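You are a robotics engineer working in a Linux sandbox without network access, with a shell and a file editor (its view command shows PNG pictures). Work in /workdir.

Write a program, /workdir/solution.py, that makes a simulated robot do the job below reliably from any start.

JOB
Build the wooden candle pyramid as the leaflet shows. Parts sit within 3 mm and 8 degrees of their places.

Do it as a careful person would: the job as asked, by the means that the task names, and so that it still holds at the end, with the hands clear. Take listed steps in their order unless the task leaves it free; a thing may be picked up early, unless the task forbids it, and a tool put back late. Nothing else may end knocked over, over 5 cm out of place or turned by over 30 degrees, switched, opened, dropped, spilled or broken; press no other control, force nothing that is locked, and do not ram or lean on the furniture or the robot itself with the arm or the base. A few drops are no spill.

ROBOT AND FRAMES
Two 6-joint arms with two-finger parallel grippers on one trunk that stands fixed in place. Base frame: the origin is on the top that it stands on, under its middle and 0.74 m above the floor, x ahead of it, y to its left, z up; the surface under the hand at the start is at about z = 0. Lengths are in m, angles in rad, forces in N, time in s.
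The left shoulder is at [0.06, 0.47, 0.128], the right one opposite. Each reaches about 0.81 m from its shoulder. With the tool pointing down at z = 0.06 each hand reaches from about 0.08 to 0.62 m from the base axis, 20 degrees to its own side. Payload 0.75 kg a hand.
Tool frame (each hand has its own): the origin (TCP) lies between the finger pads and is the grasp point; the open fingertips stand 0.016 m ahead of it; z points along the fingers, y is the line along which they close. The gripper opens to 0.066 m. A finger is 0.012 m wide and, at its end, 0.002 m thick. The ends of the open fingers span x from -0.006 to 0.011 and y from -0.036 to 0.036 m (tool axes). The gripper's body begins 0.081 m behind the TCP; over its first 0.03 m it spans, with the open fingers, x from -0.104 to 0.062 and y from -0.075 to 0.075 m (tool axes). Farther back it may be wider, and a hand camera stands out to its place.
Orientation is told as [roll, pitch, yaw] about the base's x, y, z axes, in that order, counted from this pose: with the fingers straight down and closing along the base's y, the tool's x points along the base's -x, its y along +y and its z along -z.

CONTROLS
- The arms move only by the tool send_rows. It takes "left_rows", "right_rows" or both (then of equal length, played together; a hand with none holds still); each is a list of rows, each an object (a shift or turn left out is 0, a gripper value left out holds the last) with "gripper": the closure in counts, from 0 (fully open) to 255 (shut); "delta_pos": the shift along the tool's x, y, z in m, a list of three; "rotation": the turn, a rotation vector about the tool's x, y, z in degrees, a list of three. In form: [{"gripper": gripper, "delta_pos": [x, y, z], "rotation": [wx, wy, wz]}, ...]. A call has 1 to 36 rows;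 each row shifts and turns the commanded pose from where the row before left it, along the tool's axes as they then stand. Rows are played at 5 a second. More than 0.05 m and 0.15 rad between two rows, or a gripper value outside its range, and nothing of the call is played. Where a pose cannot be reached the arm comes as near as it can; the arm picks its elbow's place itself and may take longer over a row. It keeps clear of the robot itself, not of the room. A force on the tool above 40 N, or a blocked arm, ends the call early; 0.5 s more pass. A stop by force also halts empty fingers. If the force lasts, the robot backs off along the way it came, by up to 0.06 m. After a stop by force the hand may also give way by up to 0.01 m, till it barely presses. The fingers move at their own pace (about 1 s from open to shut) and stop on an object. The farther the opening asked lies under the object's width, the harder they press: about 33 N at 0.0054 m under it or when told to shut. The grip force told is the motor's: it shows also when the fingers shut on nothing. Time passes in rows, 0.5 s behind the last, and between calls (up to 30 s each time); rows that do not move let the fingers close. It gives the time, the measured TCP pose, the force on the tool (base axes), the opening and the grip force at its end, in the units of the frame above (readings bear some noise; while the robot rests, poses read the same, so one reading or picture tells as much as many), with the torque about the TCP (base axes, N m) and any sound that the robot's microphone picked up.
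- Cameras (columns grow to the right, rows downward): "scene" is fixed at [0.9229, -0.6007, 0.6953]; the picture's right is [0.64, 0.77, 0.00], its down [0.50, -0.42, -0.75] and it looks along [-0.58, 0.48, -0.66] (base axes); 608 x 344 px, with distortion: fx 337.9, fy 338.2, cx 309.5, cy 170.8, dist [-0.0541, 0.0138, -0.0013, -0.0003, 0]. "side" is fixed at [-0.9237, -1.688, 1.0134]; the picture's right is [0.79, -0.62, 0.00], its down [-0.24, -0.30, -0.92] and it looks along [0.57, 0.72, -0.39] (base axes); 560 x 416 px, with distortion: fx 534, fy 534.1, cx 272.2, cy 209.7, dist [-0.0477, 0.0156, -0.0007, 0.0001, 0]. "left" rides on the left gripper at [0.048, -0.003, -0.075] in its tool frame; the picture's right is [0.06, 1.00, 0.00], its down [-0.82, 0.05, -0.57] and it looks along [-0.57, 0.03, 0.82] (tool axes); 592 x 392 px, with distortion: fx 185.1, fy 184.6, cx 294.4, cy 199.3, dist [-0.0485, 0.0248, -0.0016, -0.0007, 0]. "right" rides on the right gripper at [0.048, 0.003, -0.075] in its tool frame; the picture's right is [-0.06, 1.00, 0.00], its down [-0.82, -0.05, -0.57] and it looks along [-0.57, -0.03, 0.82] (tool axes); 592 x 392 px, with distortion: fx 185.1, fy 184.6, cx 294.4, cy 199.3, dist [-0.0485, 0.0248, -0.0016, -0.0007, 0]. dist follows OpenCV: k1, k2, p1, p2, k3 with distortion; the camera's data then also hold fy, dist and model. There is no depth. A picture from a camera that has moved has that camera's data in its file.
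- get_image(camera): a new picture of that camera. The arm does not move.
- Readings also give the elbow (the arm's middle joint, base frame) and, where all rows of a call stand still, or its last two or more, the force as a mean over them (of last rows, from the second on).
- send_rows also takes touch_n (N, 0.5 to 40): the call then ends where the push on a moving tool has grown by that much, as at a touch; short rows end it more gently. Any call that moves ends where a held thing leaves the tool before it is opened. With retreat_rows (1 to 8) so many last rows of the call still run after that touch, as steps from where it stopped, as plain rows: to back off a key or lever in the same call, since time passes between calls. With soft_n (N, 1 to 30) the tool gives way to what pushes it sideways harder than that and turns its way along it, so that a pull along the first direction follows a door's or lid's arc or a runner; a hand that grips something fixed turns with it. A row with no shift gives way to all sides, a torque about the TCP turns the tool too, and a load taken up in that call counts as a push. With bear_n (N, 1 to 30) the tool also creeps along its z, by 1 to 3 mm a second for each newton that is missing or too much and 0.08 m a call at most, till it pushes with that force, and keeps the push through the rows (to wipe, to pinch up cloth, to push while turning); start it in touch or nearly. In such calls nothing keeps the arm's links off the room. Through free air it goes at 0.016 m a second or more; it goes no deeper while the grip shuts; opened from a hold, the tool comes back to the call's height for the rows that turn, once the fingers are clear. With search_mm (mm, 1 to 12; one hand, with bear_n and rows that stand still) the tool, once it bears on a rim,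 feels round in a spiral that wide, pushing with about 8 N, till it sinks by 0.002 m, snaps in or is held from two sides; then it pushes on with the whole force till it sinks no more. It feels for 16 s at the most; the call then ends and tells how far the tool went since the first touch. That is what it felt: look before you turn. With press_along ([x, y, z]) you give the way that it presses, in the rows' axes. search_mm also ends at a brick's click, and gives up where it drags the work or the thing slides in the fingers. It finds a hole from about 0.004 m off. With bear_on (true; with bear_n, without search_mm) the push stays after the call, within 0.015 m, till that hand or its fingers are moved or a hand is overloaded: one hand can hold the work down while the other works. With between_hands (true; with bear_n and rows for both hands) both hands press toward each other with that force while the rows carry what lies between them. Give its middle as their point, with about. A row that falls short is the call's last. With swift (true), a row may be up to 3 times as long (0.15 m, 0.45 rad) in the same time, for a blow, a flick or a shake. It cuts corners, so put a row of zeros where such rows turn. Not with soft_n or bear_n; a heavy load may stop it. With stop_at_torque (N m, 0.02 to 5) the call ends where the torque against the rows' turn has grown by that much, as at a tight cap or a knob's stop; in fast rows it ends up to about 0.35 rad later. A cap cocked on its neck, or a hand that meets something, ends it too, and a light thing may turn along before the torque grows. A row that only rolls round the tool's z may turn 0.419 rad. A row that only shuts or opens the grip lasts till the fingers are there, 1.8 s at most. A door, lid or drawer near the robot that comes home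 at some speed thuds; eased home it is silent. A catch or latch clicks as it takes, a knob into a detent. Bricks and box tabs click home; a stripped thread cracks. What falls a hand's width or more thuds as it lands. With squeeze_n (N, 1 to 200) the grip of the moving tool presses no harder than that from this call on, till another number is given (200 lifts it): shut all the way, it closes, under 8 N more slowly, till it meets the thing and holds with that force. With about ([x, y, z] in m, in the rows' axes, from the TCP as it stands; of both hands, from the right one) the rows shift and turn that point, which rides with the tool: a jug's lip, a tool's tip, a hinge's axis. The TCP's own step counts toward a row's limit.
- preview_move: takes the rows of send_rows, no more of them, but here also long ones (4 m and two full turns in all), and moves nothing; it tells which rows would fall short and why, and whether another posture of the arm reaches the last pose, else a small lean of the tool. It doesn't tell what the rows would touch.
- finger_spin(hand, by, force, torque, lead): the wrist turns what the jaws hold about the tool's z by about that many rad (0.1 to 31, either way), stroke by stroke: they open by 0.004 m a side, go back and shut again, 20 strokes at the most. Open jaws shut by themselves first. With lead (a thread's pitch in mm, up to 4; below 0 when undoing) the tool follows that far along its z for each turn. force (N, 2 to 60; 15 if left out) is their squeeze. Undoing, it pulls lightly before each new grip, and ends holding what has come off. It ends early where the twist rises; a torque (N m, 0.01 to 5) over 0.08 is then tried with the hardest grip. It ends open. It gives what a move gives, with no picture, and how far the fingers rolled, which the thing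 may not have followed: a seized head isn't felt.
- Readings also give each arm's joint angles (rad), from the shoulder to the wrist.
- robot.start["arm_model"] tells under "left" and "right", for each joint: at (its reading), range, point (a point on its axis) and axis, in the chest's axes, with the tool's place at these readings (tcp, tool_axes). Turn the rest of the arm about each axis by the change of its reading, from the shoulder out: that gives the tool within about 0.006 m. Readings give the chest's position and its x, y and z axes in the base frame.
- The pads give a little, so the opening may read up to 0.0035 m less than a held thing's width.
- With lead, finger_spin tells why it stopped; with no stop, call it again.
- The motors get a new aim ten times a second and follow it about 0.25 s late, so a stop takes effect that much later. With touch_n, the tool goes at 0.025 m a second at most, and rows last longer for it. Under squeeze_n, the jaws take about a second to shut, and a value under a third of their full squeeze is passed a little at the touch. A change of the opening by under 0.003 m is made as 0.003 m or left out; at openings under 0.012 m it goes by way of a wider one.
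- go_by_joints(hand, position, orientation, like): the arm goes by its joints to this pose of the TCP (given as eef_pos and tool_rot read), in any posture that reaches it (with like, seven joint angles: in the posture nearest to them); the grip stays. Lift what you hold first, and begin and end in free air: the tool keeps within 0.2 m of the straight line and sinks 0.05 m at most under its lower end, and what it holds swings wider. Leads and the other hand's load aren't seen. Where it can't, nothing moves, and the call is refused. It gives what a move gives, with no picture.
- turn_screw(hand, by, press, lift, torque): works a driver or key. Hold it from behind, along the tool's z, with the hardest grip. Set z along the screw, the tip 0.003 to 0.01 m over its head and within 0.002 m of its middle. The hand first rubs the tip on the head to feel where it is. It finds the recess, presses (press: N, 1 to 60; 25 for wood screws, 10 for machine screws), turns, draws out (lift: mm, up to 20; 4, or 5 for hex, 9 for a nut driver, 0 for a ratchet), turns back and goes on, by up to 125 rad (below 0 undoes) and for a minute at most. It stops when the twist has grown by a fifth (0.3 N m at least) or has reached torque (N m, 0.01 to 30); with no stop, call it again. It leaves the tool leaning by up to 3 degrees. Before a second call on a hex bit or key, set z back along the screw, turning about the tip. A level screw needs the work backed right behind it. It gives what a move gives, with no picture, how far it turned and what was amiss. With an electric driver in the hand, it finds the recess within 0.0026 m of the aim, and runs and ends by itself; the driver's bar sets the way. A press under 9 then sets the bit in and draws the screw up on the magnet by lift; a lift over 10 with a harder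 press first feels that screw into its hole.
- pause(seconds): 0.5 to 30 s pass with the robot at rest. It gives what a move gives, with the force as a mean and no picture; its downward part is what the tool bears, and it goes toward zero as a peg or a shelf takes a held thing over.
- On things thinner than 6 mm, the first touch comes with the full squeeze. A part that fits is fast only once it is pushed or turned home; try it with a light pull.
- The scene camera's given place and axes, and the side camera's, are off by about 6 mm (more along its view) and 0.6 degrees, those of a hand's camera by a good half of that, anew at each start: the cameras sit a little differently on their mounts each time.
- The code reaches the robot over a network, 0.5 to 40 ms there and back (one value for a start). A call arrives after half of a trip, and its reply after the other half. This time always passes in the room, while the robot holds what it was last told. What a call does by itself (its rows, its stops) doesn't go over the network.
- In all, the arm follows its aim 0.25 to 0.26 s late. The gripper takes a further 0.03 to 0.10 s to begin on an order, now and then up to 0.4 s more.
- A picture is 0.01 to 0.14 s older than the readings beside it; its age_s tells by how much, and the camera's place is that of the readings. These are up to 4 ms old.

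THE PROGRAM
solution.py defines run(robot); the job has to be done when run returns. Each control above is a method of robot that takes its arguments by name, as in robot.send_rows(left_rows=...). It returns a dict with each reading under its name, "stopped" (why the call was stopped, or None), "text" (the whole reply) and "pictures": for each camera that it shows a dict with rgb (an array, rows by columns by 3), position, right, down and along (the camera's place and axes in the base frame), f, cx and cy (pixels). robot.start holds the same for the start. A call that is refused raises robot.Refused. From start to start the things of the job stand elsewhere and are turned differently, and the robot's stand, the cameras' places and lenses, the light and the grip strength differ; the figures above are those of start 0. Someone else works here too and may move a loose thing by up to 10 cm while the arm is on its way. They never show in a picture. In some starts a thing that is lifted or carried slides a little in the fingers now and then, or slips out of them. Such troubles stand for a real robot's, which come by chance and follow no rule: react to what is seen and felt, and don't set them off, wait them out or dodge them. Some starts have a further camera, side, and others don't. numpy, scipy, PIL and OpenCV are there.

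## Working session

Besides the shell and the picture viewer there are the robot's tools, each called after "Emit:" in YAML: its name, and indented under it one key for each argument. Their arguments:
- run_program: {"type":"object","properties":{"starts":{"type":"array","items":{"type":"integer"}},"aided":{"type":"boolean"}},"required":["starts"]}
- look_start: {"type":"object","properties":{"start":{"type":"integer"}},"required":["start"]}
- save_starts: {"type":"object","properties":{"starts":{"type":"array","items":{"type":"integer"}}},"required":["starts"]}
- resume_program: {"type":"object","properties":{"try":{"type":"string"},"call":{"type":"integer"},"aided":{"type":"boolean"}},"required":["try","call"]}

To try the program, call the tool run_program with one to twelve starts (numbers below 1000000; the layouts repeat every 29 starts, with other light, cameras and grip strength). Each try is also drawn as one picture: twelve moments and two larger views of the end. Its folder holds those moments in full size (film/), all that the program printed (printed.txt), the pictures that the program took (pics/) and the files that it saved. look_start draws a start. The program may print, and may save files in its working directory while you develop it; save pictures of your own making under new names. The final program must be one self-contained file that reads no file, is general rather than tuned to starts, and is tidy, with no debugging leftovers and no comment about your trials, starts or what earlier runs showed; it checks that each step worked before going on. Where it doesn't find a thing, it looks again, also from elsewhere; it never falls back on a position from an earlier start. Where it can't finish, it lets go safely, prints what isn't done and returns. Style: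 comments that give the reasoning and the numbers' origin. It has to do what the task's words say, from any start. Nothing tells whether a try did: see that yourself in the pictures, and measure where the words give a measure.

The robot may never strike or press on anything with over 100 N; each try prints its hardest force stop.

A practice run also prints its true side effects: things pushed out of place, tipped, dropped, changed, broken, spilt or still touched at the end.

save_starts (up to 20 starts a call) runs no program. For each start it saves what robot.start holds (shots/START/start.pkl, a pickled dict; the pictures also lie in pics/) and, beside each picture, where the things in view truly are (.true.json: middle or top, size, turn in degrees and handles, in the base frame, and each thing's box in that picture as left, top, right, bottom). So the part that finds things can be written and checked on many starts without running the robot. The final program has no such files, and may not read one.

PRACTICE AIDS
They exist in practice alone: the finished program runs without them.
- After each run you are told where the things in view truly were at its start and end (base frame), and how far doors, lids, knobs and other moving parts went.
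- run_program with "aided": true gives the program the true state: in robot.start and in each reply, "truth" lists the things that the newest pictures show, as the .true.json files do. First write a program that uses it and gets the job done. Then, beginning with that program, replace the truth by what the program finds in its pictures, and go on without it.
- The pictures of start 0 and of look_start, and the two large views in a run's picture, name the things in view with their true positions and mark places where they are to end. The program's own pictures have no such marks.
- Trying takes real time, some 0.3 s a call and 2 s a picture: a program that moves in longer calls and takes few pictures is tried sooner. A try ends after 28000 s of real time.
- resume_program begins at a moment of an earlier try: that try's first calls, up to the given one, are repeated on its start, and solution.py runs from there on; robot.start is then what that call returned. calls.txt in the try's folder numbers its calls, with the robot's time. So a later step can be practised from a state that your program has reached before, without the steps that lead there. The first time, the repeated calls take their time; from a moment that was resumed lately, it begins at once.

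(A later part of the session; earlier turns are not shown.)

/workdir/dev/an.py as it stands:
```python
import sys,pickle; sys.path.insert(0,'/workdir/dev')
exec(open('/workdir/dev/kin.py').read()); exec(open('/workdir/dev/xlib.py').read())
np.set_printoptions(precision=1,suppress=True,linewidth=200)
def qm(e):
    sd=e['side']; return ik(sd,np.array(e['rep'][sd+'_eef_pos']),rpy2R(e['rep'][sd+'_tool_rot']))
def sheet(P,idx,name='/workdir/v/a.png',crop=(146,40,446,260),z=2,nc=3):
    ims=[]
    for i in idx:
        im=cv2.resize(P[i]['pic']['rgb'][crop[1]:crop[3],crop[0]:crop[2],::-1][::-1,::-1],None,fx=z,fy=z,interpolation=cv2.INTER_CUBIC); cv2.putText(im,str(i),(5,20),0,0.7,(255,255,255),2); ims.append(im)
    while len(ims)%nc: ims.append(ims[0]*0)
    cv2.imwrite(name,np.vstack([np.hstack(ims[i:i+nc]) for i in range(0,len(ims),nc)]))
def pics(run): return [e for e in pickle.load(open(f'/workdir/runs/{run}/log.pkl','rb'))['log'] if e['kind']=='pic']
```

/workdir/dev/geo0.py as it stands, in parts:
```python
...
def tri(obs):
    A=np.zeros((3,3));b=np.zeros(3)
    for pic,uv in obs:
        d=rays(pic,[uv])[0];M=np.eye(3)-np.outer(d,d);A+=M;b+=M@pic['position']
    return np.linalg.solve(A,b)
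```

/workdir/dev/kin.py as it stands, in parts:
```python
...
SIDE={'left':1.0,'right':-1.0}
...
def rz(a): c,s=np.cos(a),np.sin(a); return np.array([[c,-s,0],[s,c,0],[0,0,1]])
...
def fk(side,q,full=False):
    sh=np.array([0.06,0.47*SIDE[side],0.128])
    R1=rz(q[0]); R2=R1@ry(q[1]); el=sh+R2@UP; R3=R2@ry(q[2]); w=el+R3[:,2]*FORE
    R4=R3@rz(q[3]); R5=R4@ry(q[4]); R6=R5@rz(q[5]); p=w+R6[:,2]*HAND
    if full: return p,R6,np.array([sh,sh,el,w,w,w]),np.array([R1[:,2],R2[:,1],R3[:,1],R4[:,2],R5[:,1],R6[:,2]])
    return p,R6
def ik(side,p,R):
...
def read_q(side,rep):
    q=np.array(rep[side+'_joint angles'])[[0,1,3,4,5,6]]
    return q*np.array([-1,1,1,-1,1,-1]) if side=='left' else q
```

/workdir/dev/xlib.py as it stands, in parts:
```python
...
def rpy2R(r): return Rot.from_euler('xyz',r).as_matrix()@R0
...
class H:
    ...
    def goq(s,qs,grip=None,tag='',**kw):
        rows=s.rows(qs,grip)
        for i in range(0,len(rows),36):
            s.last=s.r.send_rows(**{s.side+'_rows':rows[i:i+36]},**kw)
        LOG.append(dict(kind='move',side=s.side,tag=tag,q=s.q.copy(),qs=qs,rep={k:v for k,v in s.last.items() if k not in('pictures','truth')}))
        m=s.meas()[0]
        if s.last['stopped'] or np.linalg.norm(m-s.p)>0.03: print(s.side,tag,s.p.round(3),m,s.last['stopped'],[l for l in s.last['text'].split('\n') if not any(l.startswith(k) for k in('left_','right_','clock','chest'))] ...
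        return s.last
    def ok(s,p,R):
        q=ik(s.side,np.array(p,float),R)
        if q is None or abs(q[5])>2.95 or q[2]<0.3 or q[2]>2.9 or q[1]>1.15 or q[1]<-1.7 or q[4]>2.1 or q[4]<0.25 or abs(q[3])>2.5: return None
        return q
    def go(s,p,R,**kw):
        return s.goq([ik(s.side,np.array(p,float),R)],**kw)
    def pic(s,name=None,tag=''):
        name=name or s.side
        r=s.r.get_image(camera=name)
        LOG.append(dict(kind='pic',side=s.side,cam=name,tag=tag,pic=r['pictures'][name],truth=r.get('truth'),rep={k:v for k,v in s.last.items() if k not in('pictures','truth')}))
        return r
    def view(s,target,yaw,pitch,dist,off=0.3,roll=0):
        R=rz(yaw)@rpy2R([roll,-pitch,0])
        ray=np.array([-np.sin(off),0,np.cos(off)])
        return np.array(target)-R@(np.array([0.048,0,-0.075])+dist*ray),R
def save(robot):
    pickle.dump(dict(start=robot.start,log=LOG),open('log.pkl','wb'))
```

View /workdir/v/a.png

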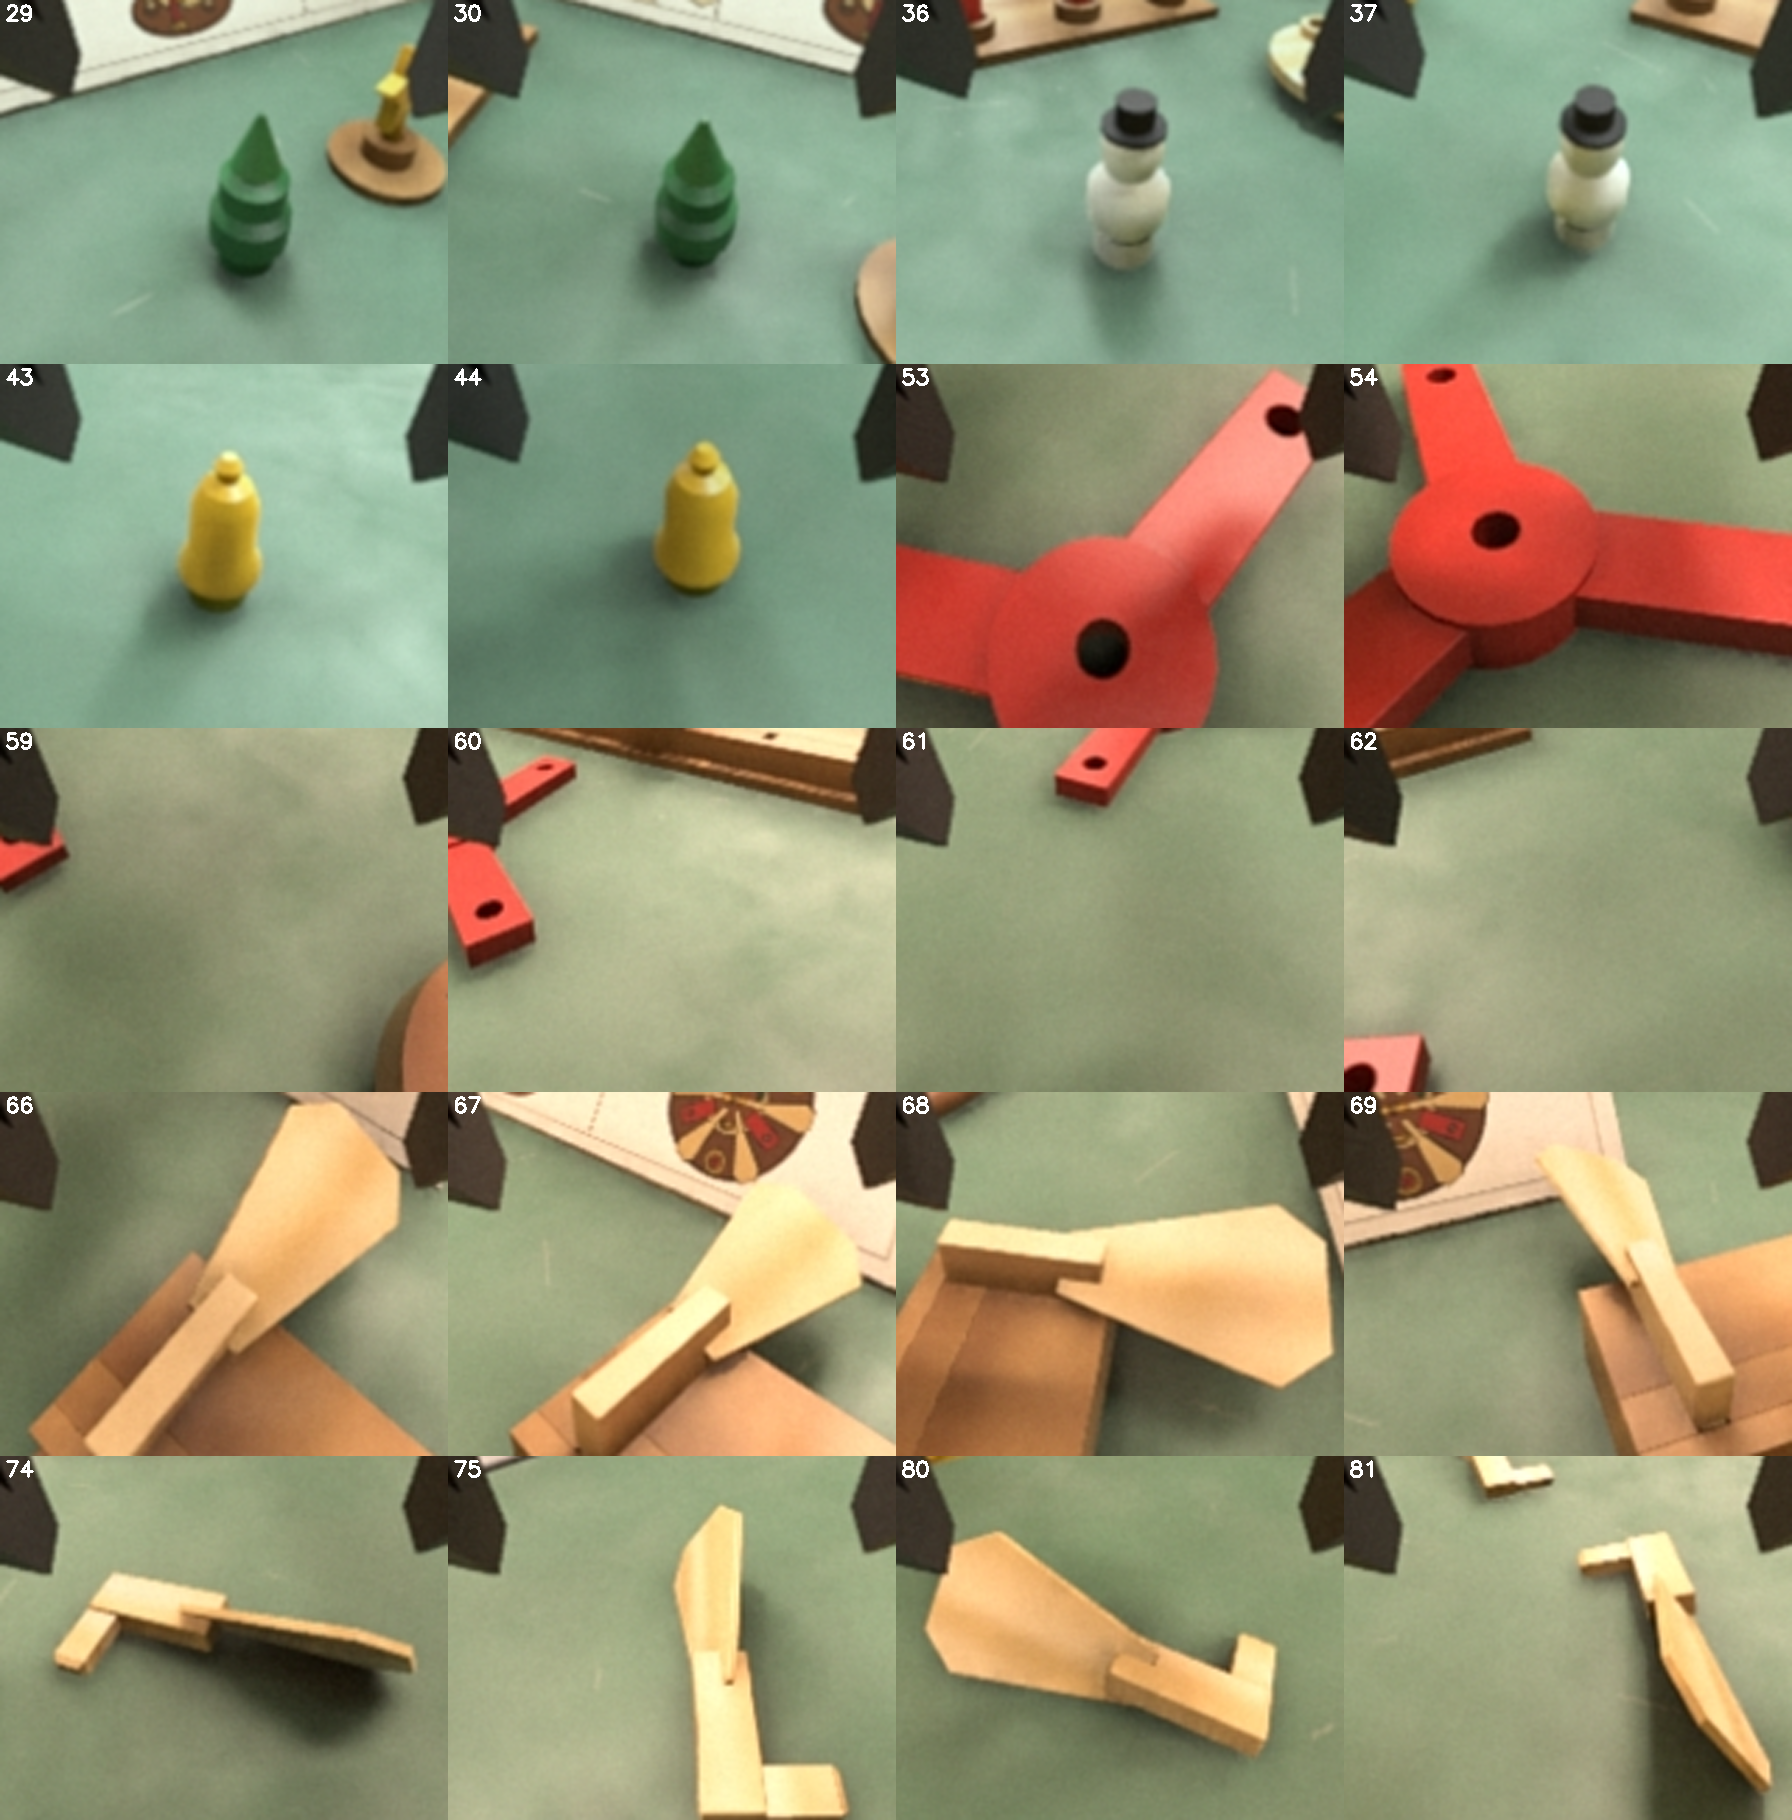

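```bash
cd /workdir
cat > dev/geom.py <<'E'
import numpy as np, cv2
from scipy.spatial import ConvexHull
from scipy.spatial.transform import Rotation

def rotvec(R): return cv2.Rodrigues(np.ascontiguousarray(R))[0].ravel() if np.trace(R)<2.99 else 0.5*np.array([R[2,1]-R[1,2],R[0,2]-R[2,0],R[1,0]-R[0,1]])/np.sinc(np.arccos(min(1,(np.trace(R)-1)/2))/np.pi)
def rot(v): return cv2.Rodrigues(np.asarray(v,float))[0]
def pose(p=(0,0,0),R=np.eye(3)):
    T=np.eye(4); T[:3,:3]=R; T[:3,3]=p; return T
def inv(T): return pose(-T[:3,:3].T@T[:3,3],T[:3,:3].T)
def apply(T,P): return P@T[:3,:3].T+T[:3,3]
def unit(v): return v/np.maximum(np.linalg.norm(v,axis=-1,keepdims=True),1e-12)

class Shape:
    def __init__(s,lathes=(),hulls=(),step=2.5,counts=None):
        s.counts=[]; 
        def count(n):
            n=int(n) if counts is None else counts[len(s.counts)]
            s.counts.append(n); return n
        P,T,N1,N2,segs,sil=[],[],[],[],[],[]
        for (x,y),prof in lathes:
            prof=np.array(prof,float); d=np.diff(prof,axis=0); L=np.linalg.norm(d,axis=1)
            nrm=np.c_[d[:,1],-d[:,0]]/L[:,None]
            for i,(r,z) in enumerate(prof):
                n=count(0 if r<0.3 else np.clip(2*np.pi*r/step,16,110))
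                if n==0: continue
                a=(np.arange(n)+0.5*(i%2))*2*np.pi/n; c,sn=np.cos(a),np.sin(a)
                P.append(np.c_[x+r*c,y+r*sn,np.full(n,z)]); T.append(np.c_[-sn,c,0*c])
                n1=nrm[i-1] if i else np.array([0,1.]); n2=nrm[i] if i<len(nrm) else np.array([0,1.])
                for N,m in((N1,n1),(N2,n2)): N.append(np.c_[m[0]*c,m[0]*sn,np.full(n,m[1])])
            for i in range(len(d)):
                segs.append([x,y,*prof[i],*prof[i+1]])
                n=count(0 if nrm[i,0]<0.05 else max(1,round(L[i]/step)))
                for t in (np.arange(n)+0.5)/max(n,1):
                    for side in(-1,1): sil.append([x,y,*(prof[i]+t*d[i]),*nrm[i],side])
        s.planes=[]; s.corners=[]
        for V in hulls:
            V=np.array(V,float); eq=ConvexHull(V).equations
            keep=[i for i in range(len(eq)) if not any(np.allclose(eq[i],eq[j],atol=2e-3) for j in range(i))]
            eq=eq[keep]; s.planes.append(eq*[1,1,1,1e-3]); s.corners.append(V*1e-3)
            on=np.abs(V@eq[:,:3].T+eq[:,3])<2e-2
            for i in range(len(V)):
                for j in range(i):
                    f=np.flatnonzero(on[i]&on[j])
                    if len(f)<2: continue
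                    n=count(max(1,round(np.linalg.norm(V[i]-V[j])/step))); t=(np.arange(n)[:,None]+0.5)/n
                    P.append(V[j]+t*(V[i]-V[j])); T.append(np.tile(unit(V[i]-V[j]),(n,1)))
                    N1.append(np.tile(eq[f[0],:3],(n,1))); N2.append(np.tile(eq[f[1],:3],(n,1)))
        s.P,s.T,s.N1,s.N2=np.vstack(P)*1e-3,np.vstack(T),np.vstack(N1),np.vstack(N2)
        s.crease=(s.N1*s.N2).sum(1)<0.72
        s.segs=np.array(segs).reshape(-1,6)*1e-3
        s.sil=np.array(sil).reshape(-1,7)*[1e-3,1e-3,1e-3,1e-3,1,1,1]
        s.mid=(s.P.min(0)+s.P.max(0))/2; s.radius=np.linalg.norm(s.P-s.mid,axis=1).max()+2e-3
    def edges(s,eye):
        v=eye-s.P; f1=(v*s.N1).sum(1)>0; f2=(v*s.N2).sum(1)>0
        outline=f1!=f2; ok=outline|(s.crease&f1&f2)
        x,y,r,z,nr,nz,side=s.sil.T
        rho=np.hypot(eye[0]-x,eye[1]-y); c=(nr*r-nz*(eye[2]-z))/(nr*rho+1e-12)
        a=np.arctan2(eye[1]-y,eye[0]-x)+side*np.arccos(np.clip(c,-1,1)); ca,sa=np.cos(a),np.sin(a)
        return (np.vstack([s.P,np.c_[x+r*ca,y+r*sa,z]]),np.vstack([s.T,np.c_[-nz*ca,-nz*sa,nr]]),
                np.r_[ok,np.abs(c)<1],np.r_[outline,np.ones(len(c),bool)])
    def hides(s,eye,P,margin=8e-4):
        D=P-eye; L=np.linalg.norm(D,axis=1); D=D/L[:,None]; m=s.mid-eye; along=D@m
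        near=np.flatnonzero((m@m-along**2<s.radius**2)&(along-s.radius<L)); out=np.zeros(len(P),bool)
        if not len(near): return out
        D,L=D[near],L[near]-margin; hit=np.zeros(len(near),bool)
        if len(s.segs):
            x,y,r0,z0,r1,z1=s.segs.T; ox,oy=eye[0]-x,eye[1]-y; dx,dy,dz=D[:,:1],D[:,1:2],D[:,2:]
            flat=np.abs(z1-z0)<1e-6; k=(r1-r0)/np.where(flat,1,z1-z0); re=r0+k*(eye[2]-z0)
            with np.errstate(all='ignore'):
                t=(z0[flat]-eye[2])/dz; r=np.hypot(ox[flat]+t*dx,oy[flat]+t*dy)
                hit|=((t>0)&(t<L[:,None])&((r-r0[flat])*(r-r1[flat])<0)).any(1)
                c=~flat; a=dx*dx+dy*dy-(k[c]*dz)**2; b=ox[c]*dx+oy[c]*dy-re[c]*k[c]*dz
                root=np.sqrt(b*b-a*(ox[c]**2+oy[c]**2-re[c]**2))
                for t in((-b-root)/a,(-b+root)/a):
                    z=eye[2]+t*dz; hit|=((t>0)&(t<L[:,None])&((z-z0[c])*(z-z1[c])<0)).any(1)
        for eq in s.planes:
            den=D@eq[:,:3].T; num=-(eq[:,:3]@eye+eq[:,3])-2e-5
            with np.errstate(all='ignore'): t=num/den
            t0=np.where(den<0,t,0).max(1); t1=np.where(den>=0,t,9).min(1)
            hit|=(t0<t1)&(t0<L)&(t1>0)
        out[near]=hit; return out

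class Picture:
    def __init__(s,d):
        s.rgb=d['rgb']; s.f=np.array([d['f'],d.get('fy',d['f'])]); s.c=np.array([d['cx'],d['cy']]); s.dist=np.array(d.get('dist',[0]*5),float)
        u,_,vt=np.linalg.svd(np.array([d['right'],d['down'],d['along']]).T); s.told=pose(d['position'],u@vt)
        s.img=np.asarray(s.rgb,np.float32); s.h,s.w=s.img.shape[:2]
    def project(s,P):
        n=P[...,:2]/np.maximum(P[...,2:],1e-4); x,y=n[...,0],n[...,1]; r2=x*x+y*y; k1,k2,p1,p2,k3=s.dist
        g=1+np.minimum(r2,4)*(k1+np.minimum(r2,4)*k2)
        return np.stack([x*g+2*p1*x*y+p2*(r2+2*x*x),y*g+p1*(r2+2*y*y)+2*p2*x*y],-1)*s.f+s.c
    def rays(s,uv):
        K=np.array([[s.f[0],0,s.c[0]],[0,s.f[1],s.c[1]],[0,0,1]])
        n=cv2.undistortPointsIter(np.array(uv,float).reshape(-1,1,2),K,s.dist,None,None,(3,30,1e-6)).reshape(-1,2)
        return unit(np.c_[n,np.ones(len(n))])
    def inside(s,P,uv,border=4,rmax=1.35):
        return (P[:,2]>0.02)&(np.hypot(P[:,0],P[:,1])<rmax*P[:,2])&(uv[:,0]>border)&(uv[:,0]<s.w-1-border)&(uv[:,1]>border)&(uv[:,1]<s.h-1-border)
    def sample(s,uv,img=None):
        uv=uv.astype(np.float32)
        return cv2.remap(s.img if img is None else img,uv[...,0],uv[...,1],cv2.INTER_CUBIC,borderMode=cv2.BORDER_REPLICATE)
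    def peaks(s,uv,n,reach,keep=4):
        o=np.arange(-reach-1.5,reach+1.51,0.5); t=np.c_[-n[:,1],n[:,0]]
        line=uv[:,None]+o[None,:,None]*n[:,None]
        prof=sum(s.sample(line+k*t[:,None]) for k in(-1.0,0,1.0))/3
        g=prof[:,2:]-prof[:,:-2]; g=np.sqrt((g*g).sum(2)/3)
        a,b,c=g[:,:-2],g[:,1:-1],g[:,2:]
        strength=np.where((b>a)&(b>=c),b,0); at=o[2:-2]+0.25*(a-c)/np.minimum(a-2*b+c,-1e-6)
        order=np.argsort(-strength,axis=1)[:,:keep]
        return np.take_along_axis(at,order,1),np.take_along_axis(strength,order,1)
E
python3 -c "
exec(open('dev/an.py').read()); exec(open('dev/geom.py').read())
P=pics('007_start17')
# rectify base picture 0 on plane z=0.02 with told pose
for k,(i,c,z) in enumerate([(0,(0.29,0.047),0.02),(21,(0.303,0.219),0.015),(53,(0.303,-0.205),0.012),(14,(0.435,0.331),0.008)]):
    p=Picture(P[i]['pic']); g=np.arange(-400,400)*0.0003
    X,Y=np.meshgrid(g,g[::-1]); W=np.stack([X+c[0],Y+c[1],X*0+z],-1)
    im=p.sample(p.project(apply(inv(p.told),W)))[:,:,::-1].clip(0,255).astype(np.uint8).copy()
    for v in range(-100,101,20):
        u=int(400+v/0.3); cv2.line(im,(u,0),(u,799),(255,255,255),1); cv2.line(im,(0,u),(799,u),(255,255,255),1)
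    cv2.imwrite(f'v/r{k}.png',im)
I=[cv2.imread(f'v/r{k}.png') for k in range(4)]
cv2.imwrite('v/a.png',np.vstack([np.hstack(I[:2]),np.hstack(I[2:])]))
"
```

```text
(no output)
```

View /workdir/v/a.png

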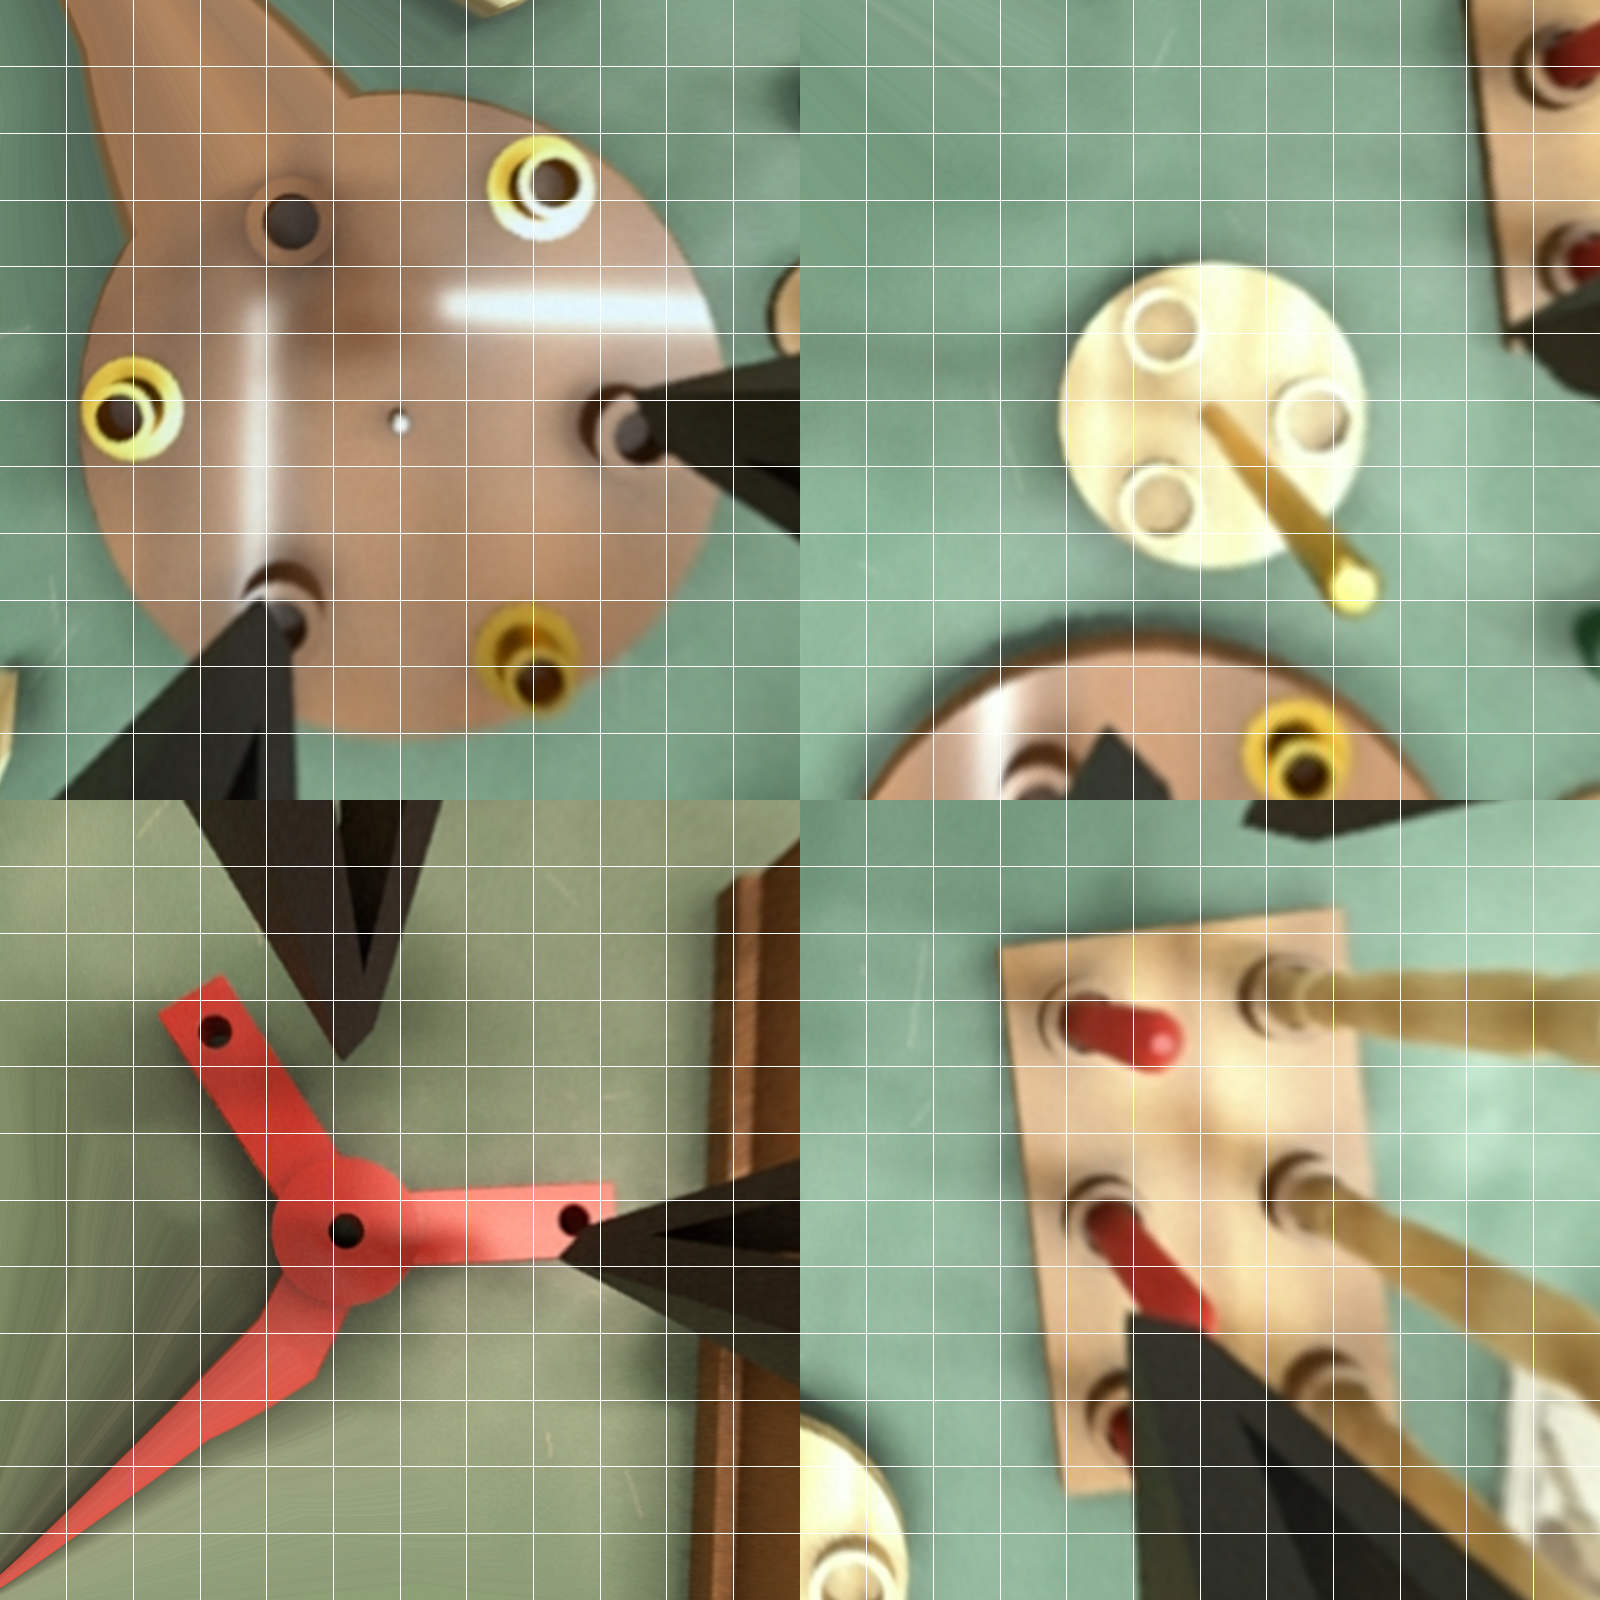

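```bash
cd /workdir; cat > dev/x3.py <<'E'
def run(robot):
    A=H(robot,'right'); B=H(robot,'left')
    B.go([0.25,0.4,0.25],rpy2R([0,0,0]))
    p=[0.33,-0.05,0.2]; h=np.arctan2(p[1]+0.47,p[0]-0.06)
    q=ik('right',np.array(p),rz(h)@rpy2R([0,-0.5,0]))
    A.goq([q],tag='go')
    for k in range(5):
        A.goq([q+0.05],tag='B'); A.goq([q],tag='A')
    for k in range(3):
        A.goq([q+0.05]*4,tag='B4'); A.goq([q]*4,tag='A4')
    for k in range(24):
        A.goq([q-(k+1)*1e-3],tag='fine')
    for g in (0,50,100,150,200,230,255,0):
        A.goq([A.q,A.q],grip=g,tag='grip'); A.pic(tag='finger')
    def tour(A,c,top,n,views,dmin=0.11):
        g=SIDE[A.side]; h=np.arctan2(c[1]-0.47*g,c[0]-0.06)
        for dy,pit,roll in views:
            for dist in np.arange(dmin,0.3,0.01):
                p,R=A.view(c,h+dy,pit,dist,0.35,roll)
                if p[2]>top+0.025: break
            q=A.ok(p,R)
            if q is None: continue
            A.goq([q,q],tag='tour'); A.pic(tag=n)
    V=((0,0,0),(0,0.55,0),(1.0,0.45,0),(1.8,0.1,0),(0,-0.3,0),(-1.0,0.45,0),(-2.0,0.1,0))
    def hub():
        return np.array([t for t in A.pic('scene',tag='scene')['truth'] if 'hub' in t['name']][0]['centre'])
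    c=hub(); A.go(c+[0,0,0.13],rpy2R([0,0,0])); A.pic(tag='hub'); c=hub()
    tour(A,c+[0,0,0.012],0.048,'hub',V+((0,0.75,0),))
    A.go(A.p+[0,0,0.08],A.R)
    tour(A,np.array([0.44,-0.23,0.03]),0.07,'rail',V,0.17)
    A.go([0.25,-0.35,0.2],rpy2R([0,0,0]))
    B.go([0.36,0.2,0.22],rpy2R([0,0,-0.7]))
    tour(B,np.array([0.403,0.118,0.035]),0.065,'star',((0,0,0),(0,0.55,0),(0.8,0.55,0),(0,-0.3,0)))
    B.go([0.36,0.12,0.2],rpy2R([0,0,-0.7]))
    save(robot)
E
cat dev/kin.py dev/xlib.py dev/x3.py > solution.py
```

```text
(no output)
```

Emit:
run_program:
  starts: [17]
  aided: true

```text
start 17: the program ran to its end; ended at 102 s after 102 calls; force stops 0; side effects: none; picture: runs/008_start17/film.png
truly, at the start (base frame, m): pyramid base middle [0.29, 0.047, 0.016], turned -90.0 degrees; wooden pillar middle [0.456, 0.395, 0.069], turned -81.0 degrees; red candle middle [0.397, 0.386, 0.043], turned -81.0 degrees; wooden pillar middle [0.465, 0.336, 0.069], turned -81.0 degrees; red candle middle [0.406, 0.327, 0.043], turned -81.0 degrees; wooden pillar middle [0.474, 0.277, 0.069], turned -81.0 degrees; red candle middle [0.415, 0.268, 0.043], turned -81.0 degrees; pyramid turntable middle [0.303, 0.219, 0.075], turned 91.0 degrees; little fir tree middle [0.43, 0.151, 0.026], turned 67.0 degrees; little snowman middle [0.261, 0.361, 0.026], turned 93.0 degrees; little bell middle [0.306, 0.505, 0.024], turned -53.0 degrees; three-armed yoke middle [0.303, -0.205, 0.007], turned -85.0 degrees; vane hub middle [0.263, -0.345, 0.024], turned -179.0 degrees; wooden vane middle [0.468, -0.105, 0.026], turned -1.0 degrees; wooden vane middle [0.559, -0.265, 0.011], turned -36.0 degrees; wooden vane middle [0.068, -0.215, 0.011], turned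 -146.0 degrees
truly, at the end (base frame, m): pyramid base middle [0.29, 0.047, 0.016], turned -90.0 degrees; wooden pillar middle [0.456, 0.395, 0.069], turned -81.0 degrees; red candle middle [0.397, 0.386, 0.043], turned -81.0 degrees; wooden pillar middle [0.465, 0.336, 0.069], turned -81.0 degrees; red candle middle [0.406, 0.327, 0.043], turned -81.0 degrees; wooden pillar middle [0.474, 0.277, 0.069], turned -81.0 degrees; red candle middle [0.415, 0.268, 0.043], turned -81.0 degrees; pyramid turntable middle [0.303, 0.219, 0.075], turned 91.0 degrees; little fir tree middle [0.43, 0.151, 0.026], turned 67.0 degrees; little snowman middle [0.261, 0.361, 0.026], turned 93.0 degrees; little bell middle [0.306, 0.505, 0.024], turned -53.0 degrees; three-armed yoke middle [0.303, -0.205, 0.007], turned -85.0 degrees; vane hub middle [0.263, -0.345, 0.024], turned -179.0 degrees; wooden vane middle [0.468, -0.105, 0.026], turned -1.0 degrees; wooden vane middle [0.559, -0.265, 0.011], turned -36.0 degrees; wooden vane middle [0.068, -0.215, 0.011], turned -146.0 degrees
```

```bash
cd /workdir; python3 -c "
exec(open('dev/an.py').read())
d=pickle.load(open('runs/008_start17/log.pkl','rb'))
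for e in d['log']:
    if e['kind']=='move' and e['side']=='right' and e['tag'] in('go','A','B','A4','B4','fine'):
        if e['tag']=='go': q0=e['q']; p0=fk('right',q0)[0]
        print(e['tag'],(read_q('right',e['rep'])-q0)*1e3, (np.array(e['rep']['right_eef_pos'])-p0)*1e3)
    if e['tag']=='grip': print(e['rep']['right_finger_gap'],e['rep']['right_gripper_force'],e['rep']['clock'])
P=pics('008_start17')
print([(i,e['tag']) for i,e in enumerate(P)])
sheet(P,[i for i,e in enumerate(P) if e['tag'] in('hub','star')][1:],crop=(216,60,376,200),z=2.8,nc=4)
"
```

```text
go [ 0.5 24.4 -1.5 -7.   2.5 10. ] [  1.8   0.9 -11.4]
B [49.5 42.4 36.5 37.  52.5 51. ] [-34.2   2.5 -38.3]
A [ 9.5 26.4 12.5 -7.   5.5 14. ] [ -4.3   0.3 -18.4]
B [54.5 36.4 48.5 37.  40.5 56. ] [-37.    2.5 -39.7]
A [ 7.5 33.4  7.5 -5.   5.5 12. ] [ -2.8   1.3 -19.7]
B [52.5 42.4 40.5 38.  44.5 54. ] [-35.3   3.8 -39.6]
A [ 5.5 26.4 12.5 -5.   5.5  9. ] [ -2.3  -0.4 -18.7]
B [45.5 40.4 36.5 40.  51.5 45. ] [-33.4   2.1 -38.1]
A [ 5.5 28.4 12.5 -3.   5.5  5. ] [ -2.7  -0.5 -19.6]
B [52.5 33.4 54.5 35.  38.5 52. ] [-36.6   1.5 -40.1]
A [ 5.5 26.4 12.5 -7.   5.5  7. ] [ -2.9  -0.4 -18.4]
B4 [51.5 40.4 45.5 42.  44.5 49. ] [-35.9   2.8 -40.2]
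A4 [11.5 26.4 10.5 -9.   5.5 12. ] [ -4.    0.6 -18.5]
B4 [52.5 35.4 47.5 44.  44.5 51. ] [-37.3   2.2 -39.1]
A4 [ 7.5 28.4  1.5 -7.  10.5  9. ] [ -2.8   1.  -16. ]
B4 [49.5 42.4 42.5 44.  51.5 45. ] [-35.9   2.1 -40. ]
A4 [ 5.5 28.4  3.5 -9.  10.5  5. ] [ -1.9  -0.1 -16.5]
fine [ 4.5 28.4  1.5 -9.  10.5  2. ] [ -0.5  -0.4 -15.8]
fine [ 2.5 26.4  0.5 -9.  10.5  2. ] [ -0.2  -0.4 -15.1]
fine [ 0.5 21.4  0.5 -9.   0.5  0. ] [  1.2   0.6 -10.8]
fine [-1.5 21.4  0.5 -9.   0.5 -2. ] [  2.    0.4 -10.4]
fine [-1.5 21.4  0.5 -9.   0.5 -2. ] [  2.4   0.3 -10. ]
fine [-2.5 19.4 -3.5 -9.   2.5 -3. ] [ 3.2  0.4 -8.9]
fine [-4.5 19.4 -3.5 -9.   2.5 -5. ] [ 4.1 -0.1 -8.3]
fine [ -4.5  17.4  -5.5 -17.   -8.5  -5. ] [ 6.6  0.1 -6.2]
fine [ -4.5  17.4  -5.5 -17.   -8.5  -5. ] [ 6.6  0.1 -5.9]
fine [ -4.5  16.4  -5.5 -17.   -6.5  -5. ] [ 6.4 -0.  -5.8]
fine [ -6.5  16.4  -6.5 -17.   -6.5  -5. ] [ 7.2  0.1 -4.5]
fine [ -8.5  16.4  -8.5 -17.   -6.5  -5. ] [ 7.7 -0.1 -4.1]
fine [ -9.5  14.4  -8.5 -17.   -9.5  -7. ] [ 9.3 -0.  -2.8]
fine [-13.5  14.4  -8.5 -17.  -11.5 -10. ] [10.1 -0.8 -2.1]
fine [-13.5  12.4 -10.5 -23.  -11.5 -10. ] [11.3 -1.3 -1.6]
fine [-13.5  12.4 -12.5 -28.  -11.5  -9. ] [12.  -1.3 -0.6]
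fine [-13.5  10.4 -12.5 -30.  -15.5  -9. ] [12.8 -0.8  1. ]
fine [-13.5   9.4 -12.5 -30.  -16.5  -9. ] [12.6 -0.9  2. ]
fine [-15.5   9.4 -13.5 -30.  -15.5 -10. ] [13.4 -1.5  2.4]
fine [-15.5   9.4 -17.5 -28.  -16.5 -10. ] [14.2 -0.7  4.3]
fine [-16.5   5.4 -17.5 -28.  -20.5 -12. ] [15.3 -0.7  5.4]
fine [-18.5   5.4 -17.5 -28.  -20.5 -12. ] [15.8 -1.   5.7]
fine [-20.5   5.4 -17.5 -28.  -20.5 -14. ] [16.6 -1.8  6.8]
fine [-20.5   5.4 -20.5 -28.  -16.5 -14. ] [16.6 -1.7  7.7]
0.066 0.1 41.1
0.0529 0.0 42.2
0.04 0.1 43.4
0.0269 0.1 44.5
0.014 0.0 45.7
0.006 0.0 46.8
0.0 25.8 47.9
0.066 0.2 50.5
[(0, 'finger'), (1, 'finger'), (2, 'finger'), (3, 'finger'), (4, 'finger'), (5, 'finger'), (6, 'finger'), (7, 'finger'), (8, 'scene'), (9, 'hub'), (10, 'scene'), (11, 'hub'), (12, 'hub'), (13, 'hub'), (14, 'hub'), (15, 'hub'), (16, 'hub'), (17, 'hub'), (18, 'rail'), (19, 'rail'), (20, 'rail'), (21, 'rail'), (22, 'rail'), (23, 'rail'), (24, 'rail'), (25, 'star'), (26, 'star'), (27, 'star'), (28, 'star')]
```

View /workdir/v/a.png

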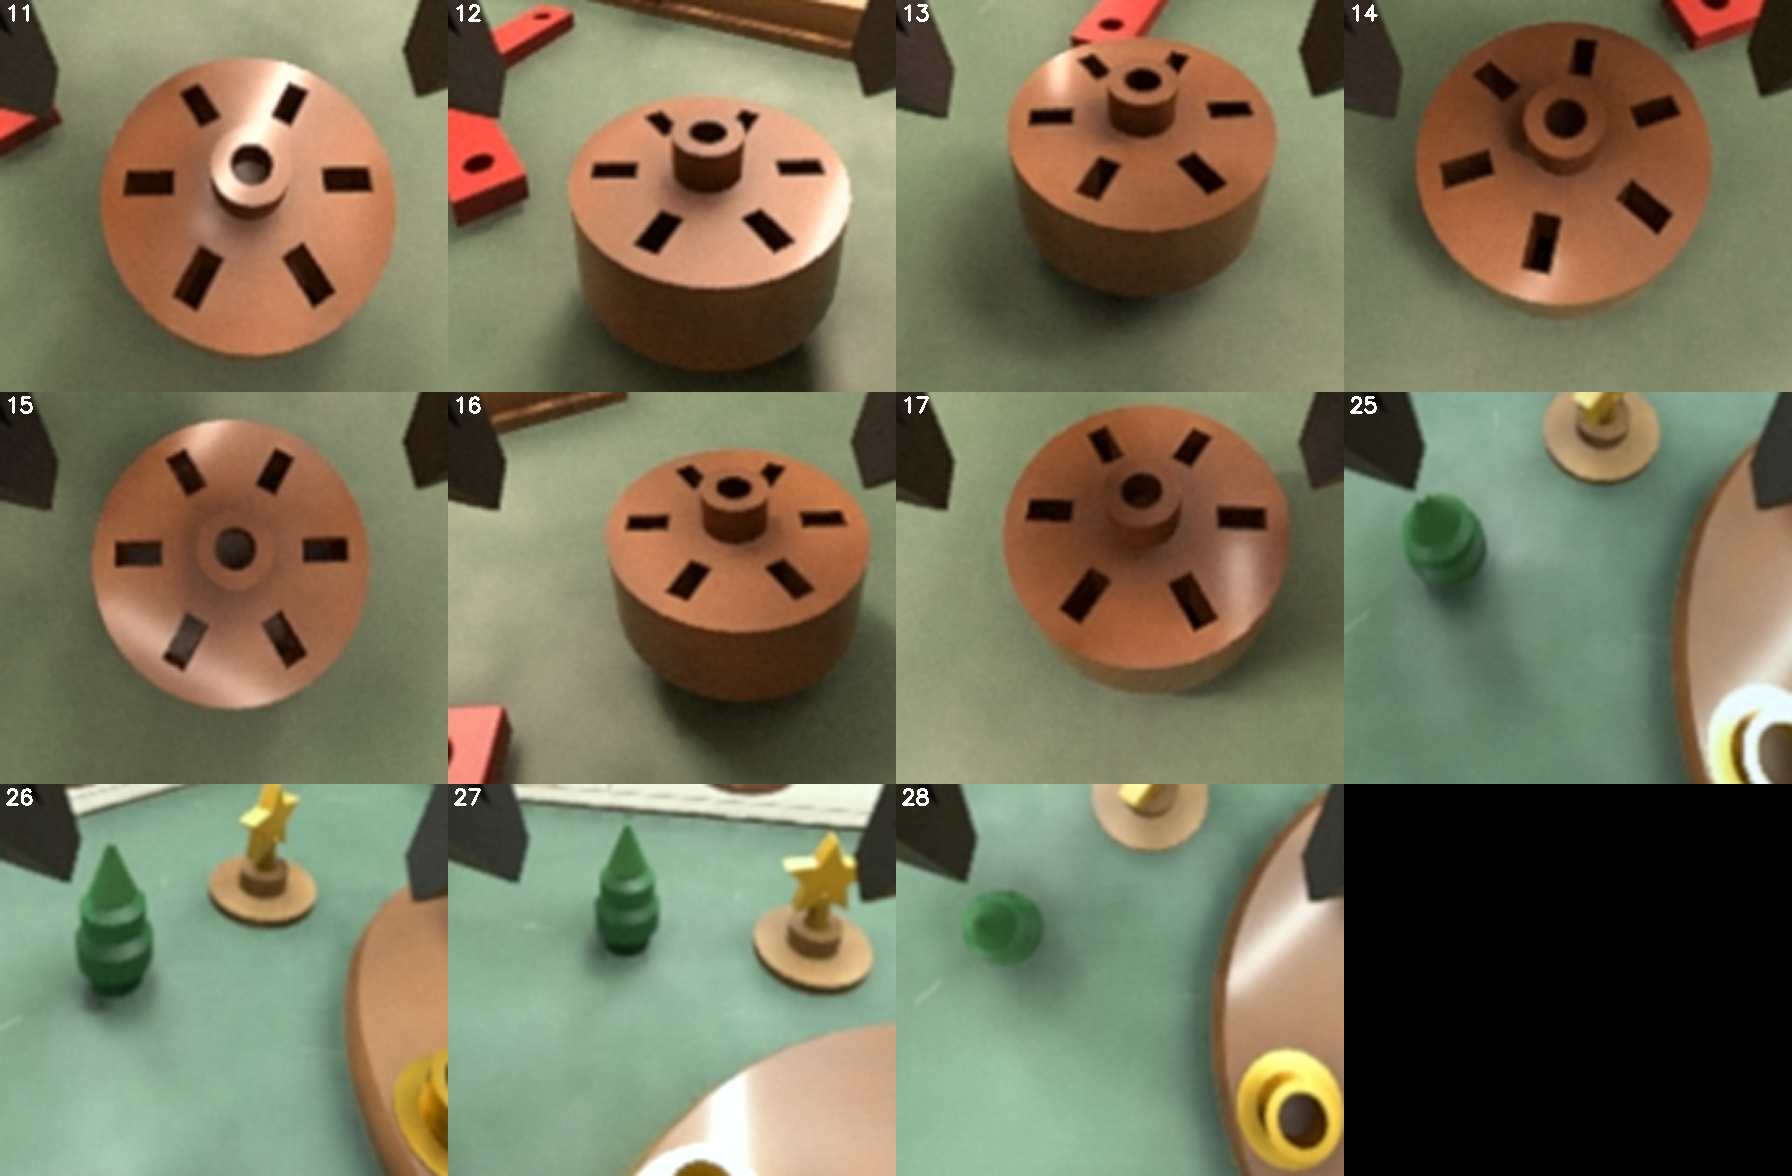

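```bash
cd /workdir; python3 -c "
exec(open('dev/an.py').read())
P=pics('008_start17')
def g(im): return (255*(im/255.)**0.55).astype(np.uint8)
ims=[cv2.resize(g(P[i]['pic']['rgb'][140:392,96:496,::-1]),None,fx=2.25,fy=2.25,interpolation=cv2.INTER_CUBIC) for i in (0,3,6)]+[cv2.resize(P[19]['pic']['rgb'][0:252,96:496,::-1],None,fx=2.25,fy=2.25,interpolation=cv2.INTER_CUBIC)]
cv2.imwrite('v/a.png',np.vstack([np.hstack(ims[:2]),np.hstack(ims[2:])]))
"
```

```text
(no output)
```

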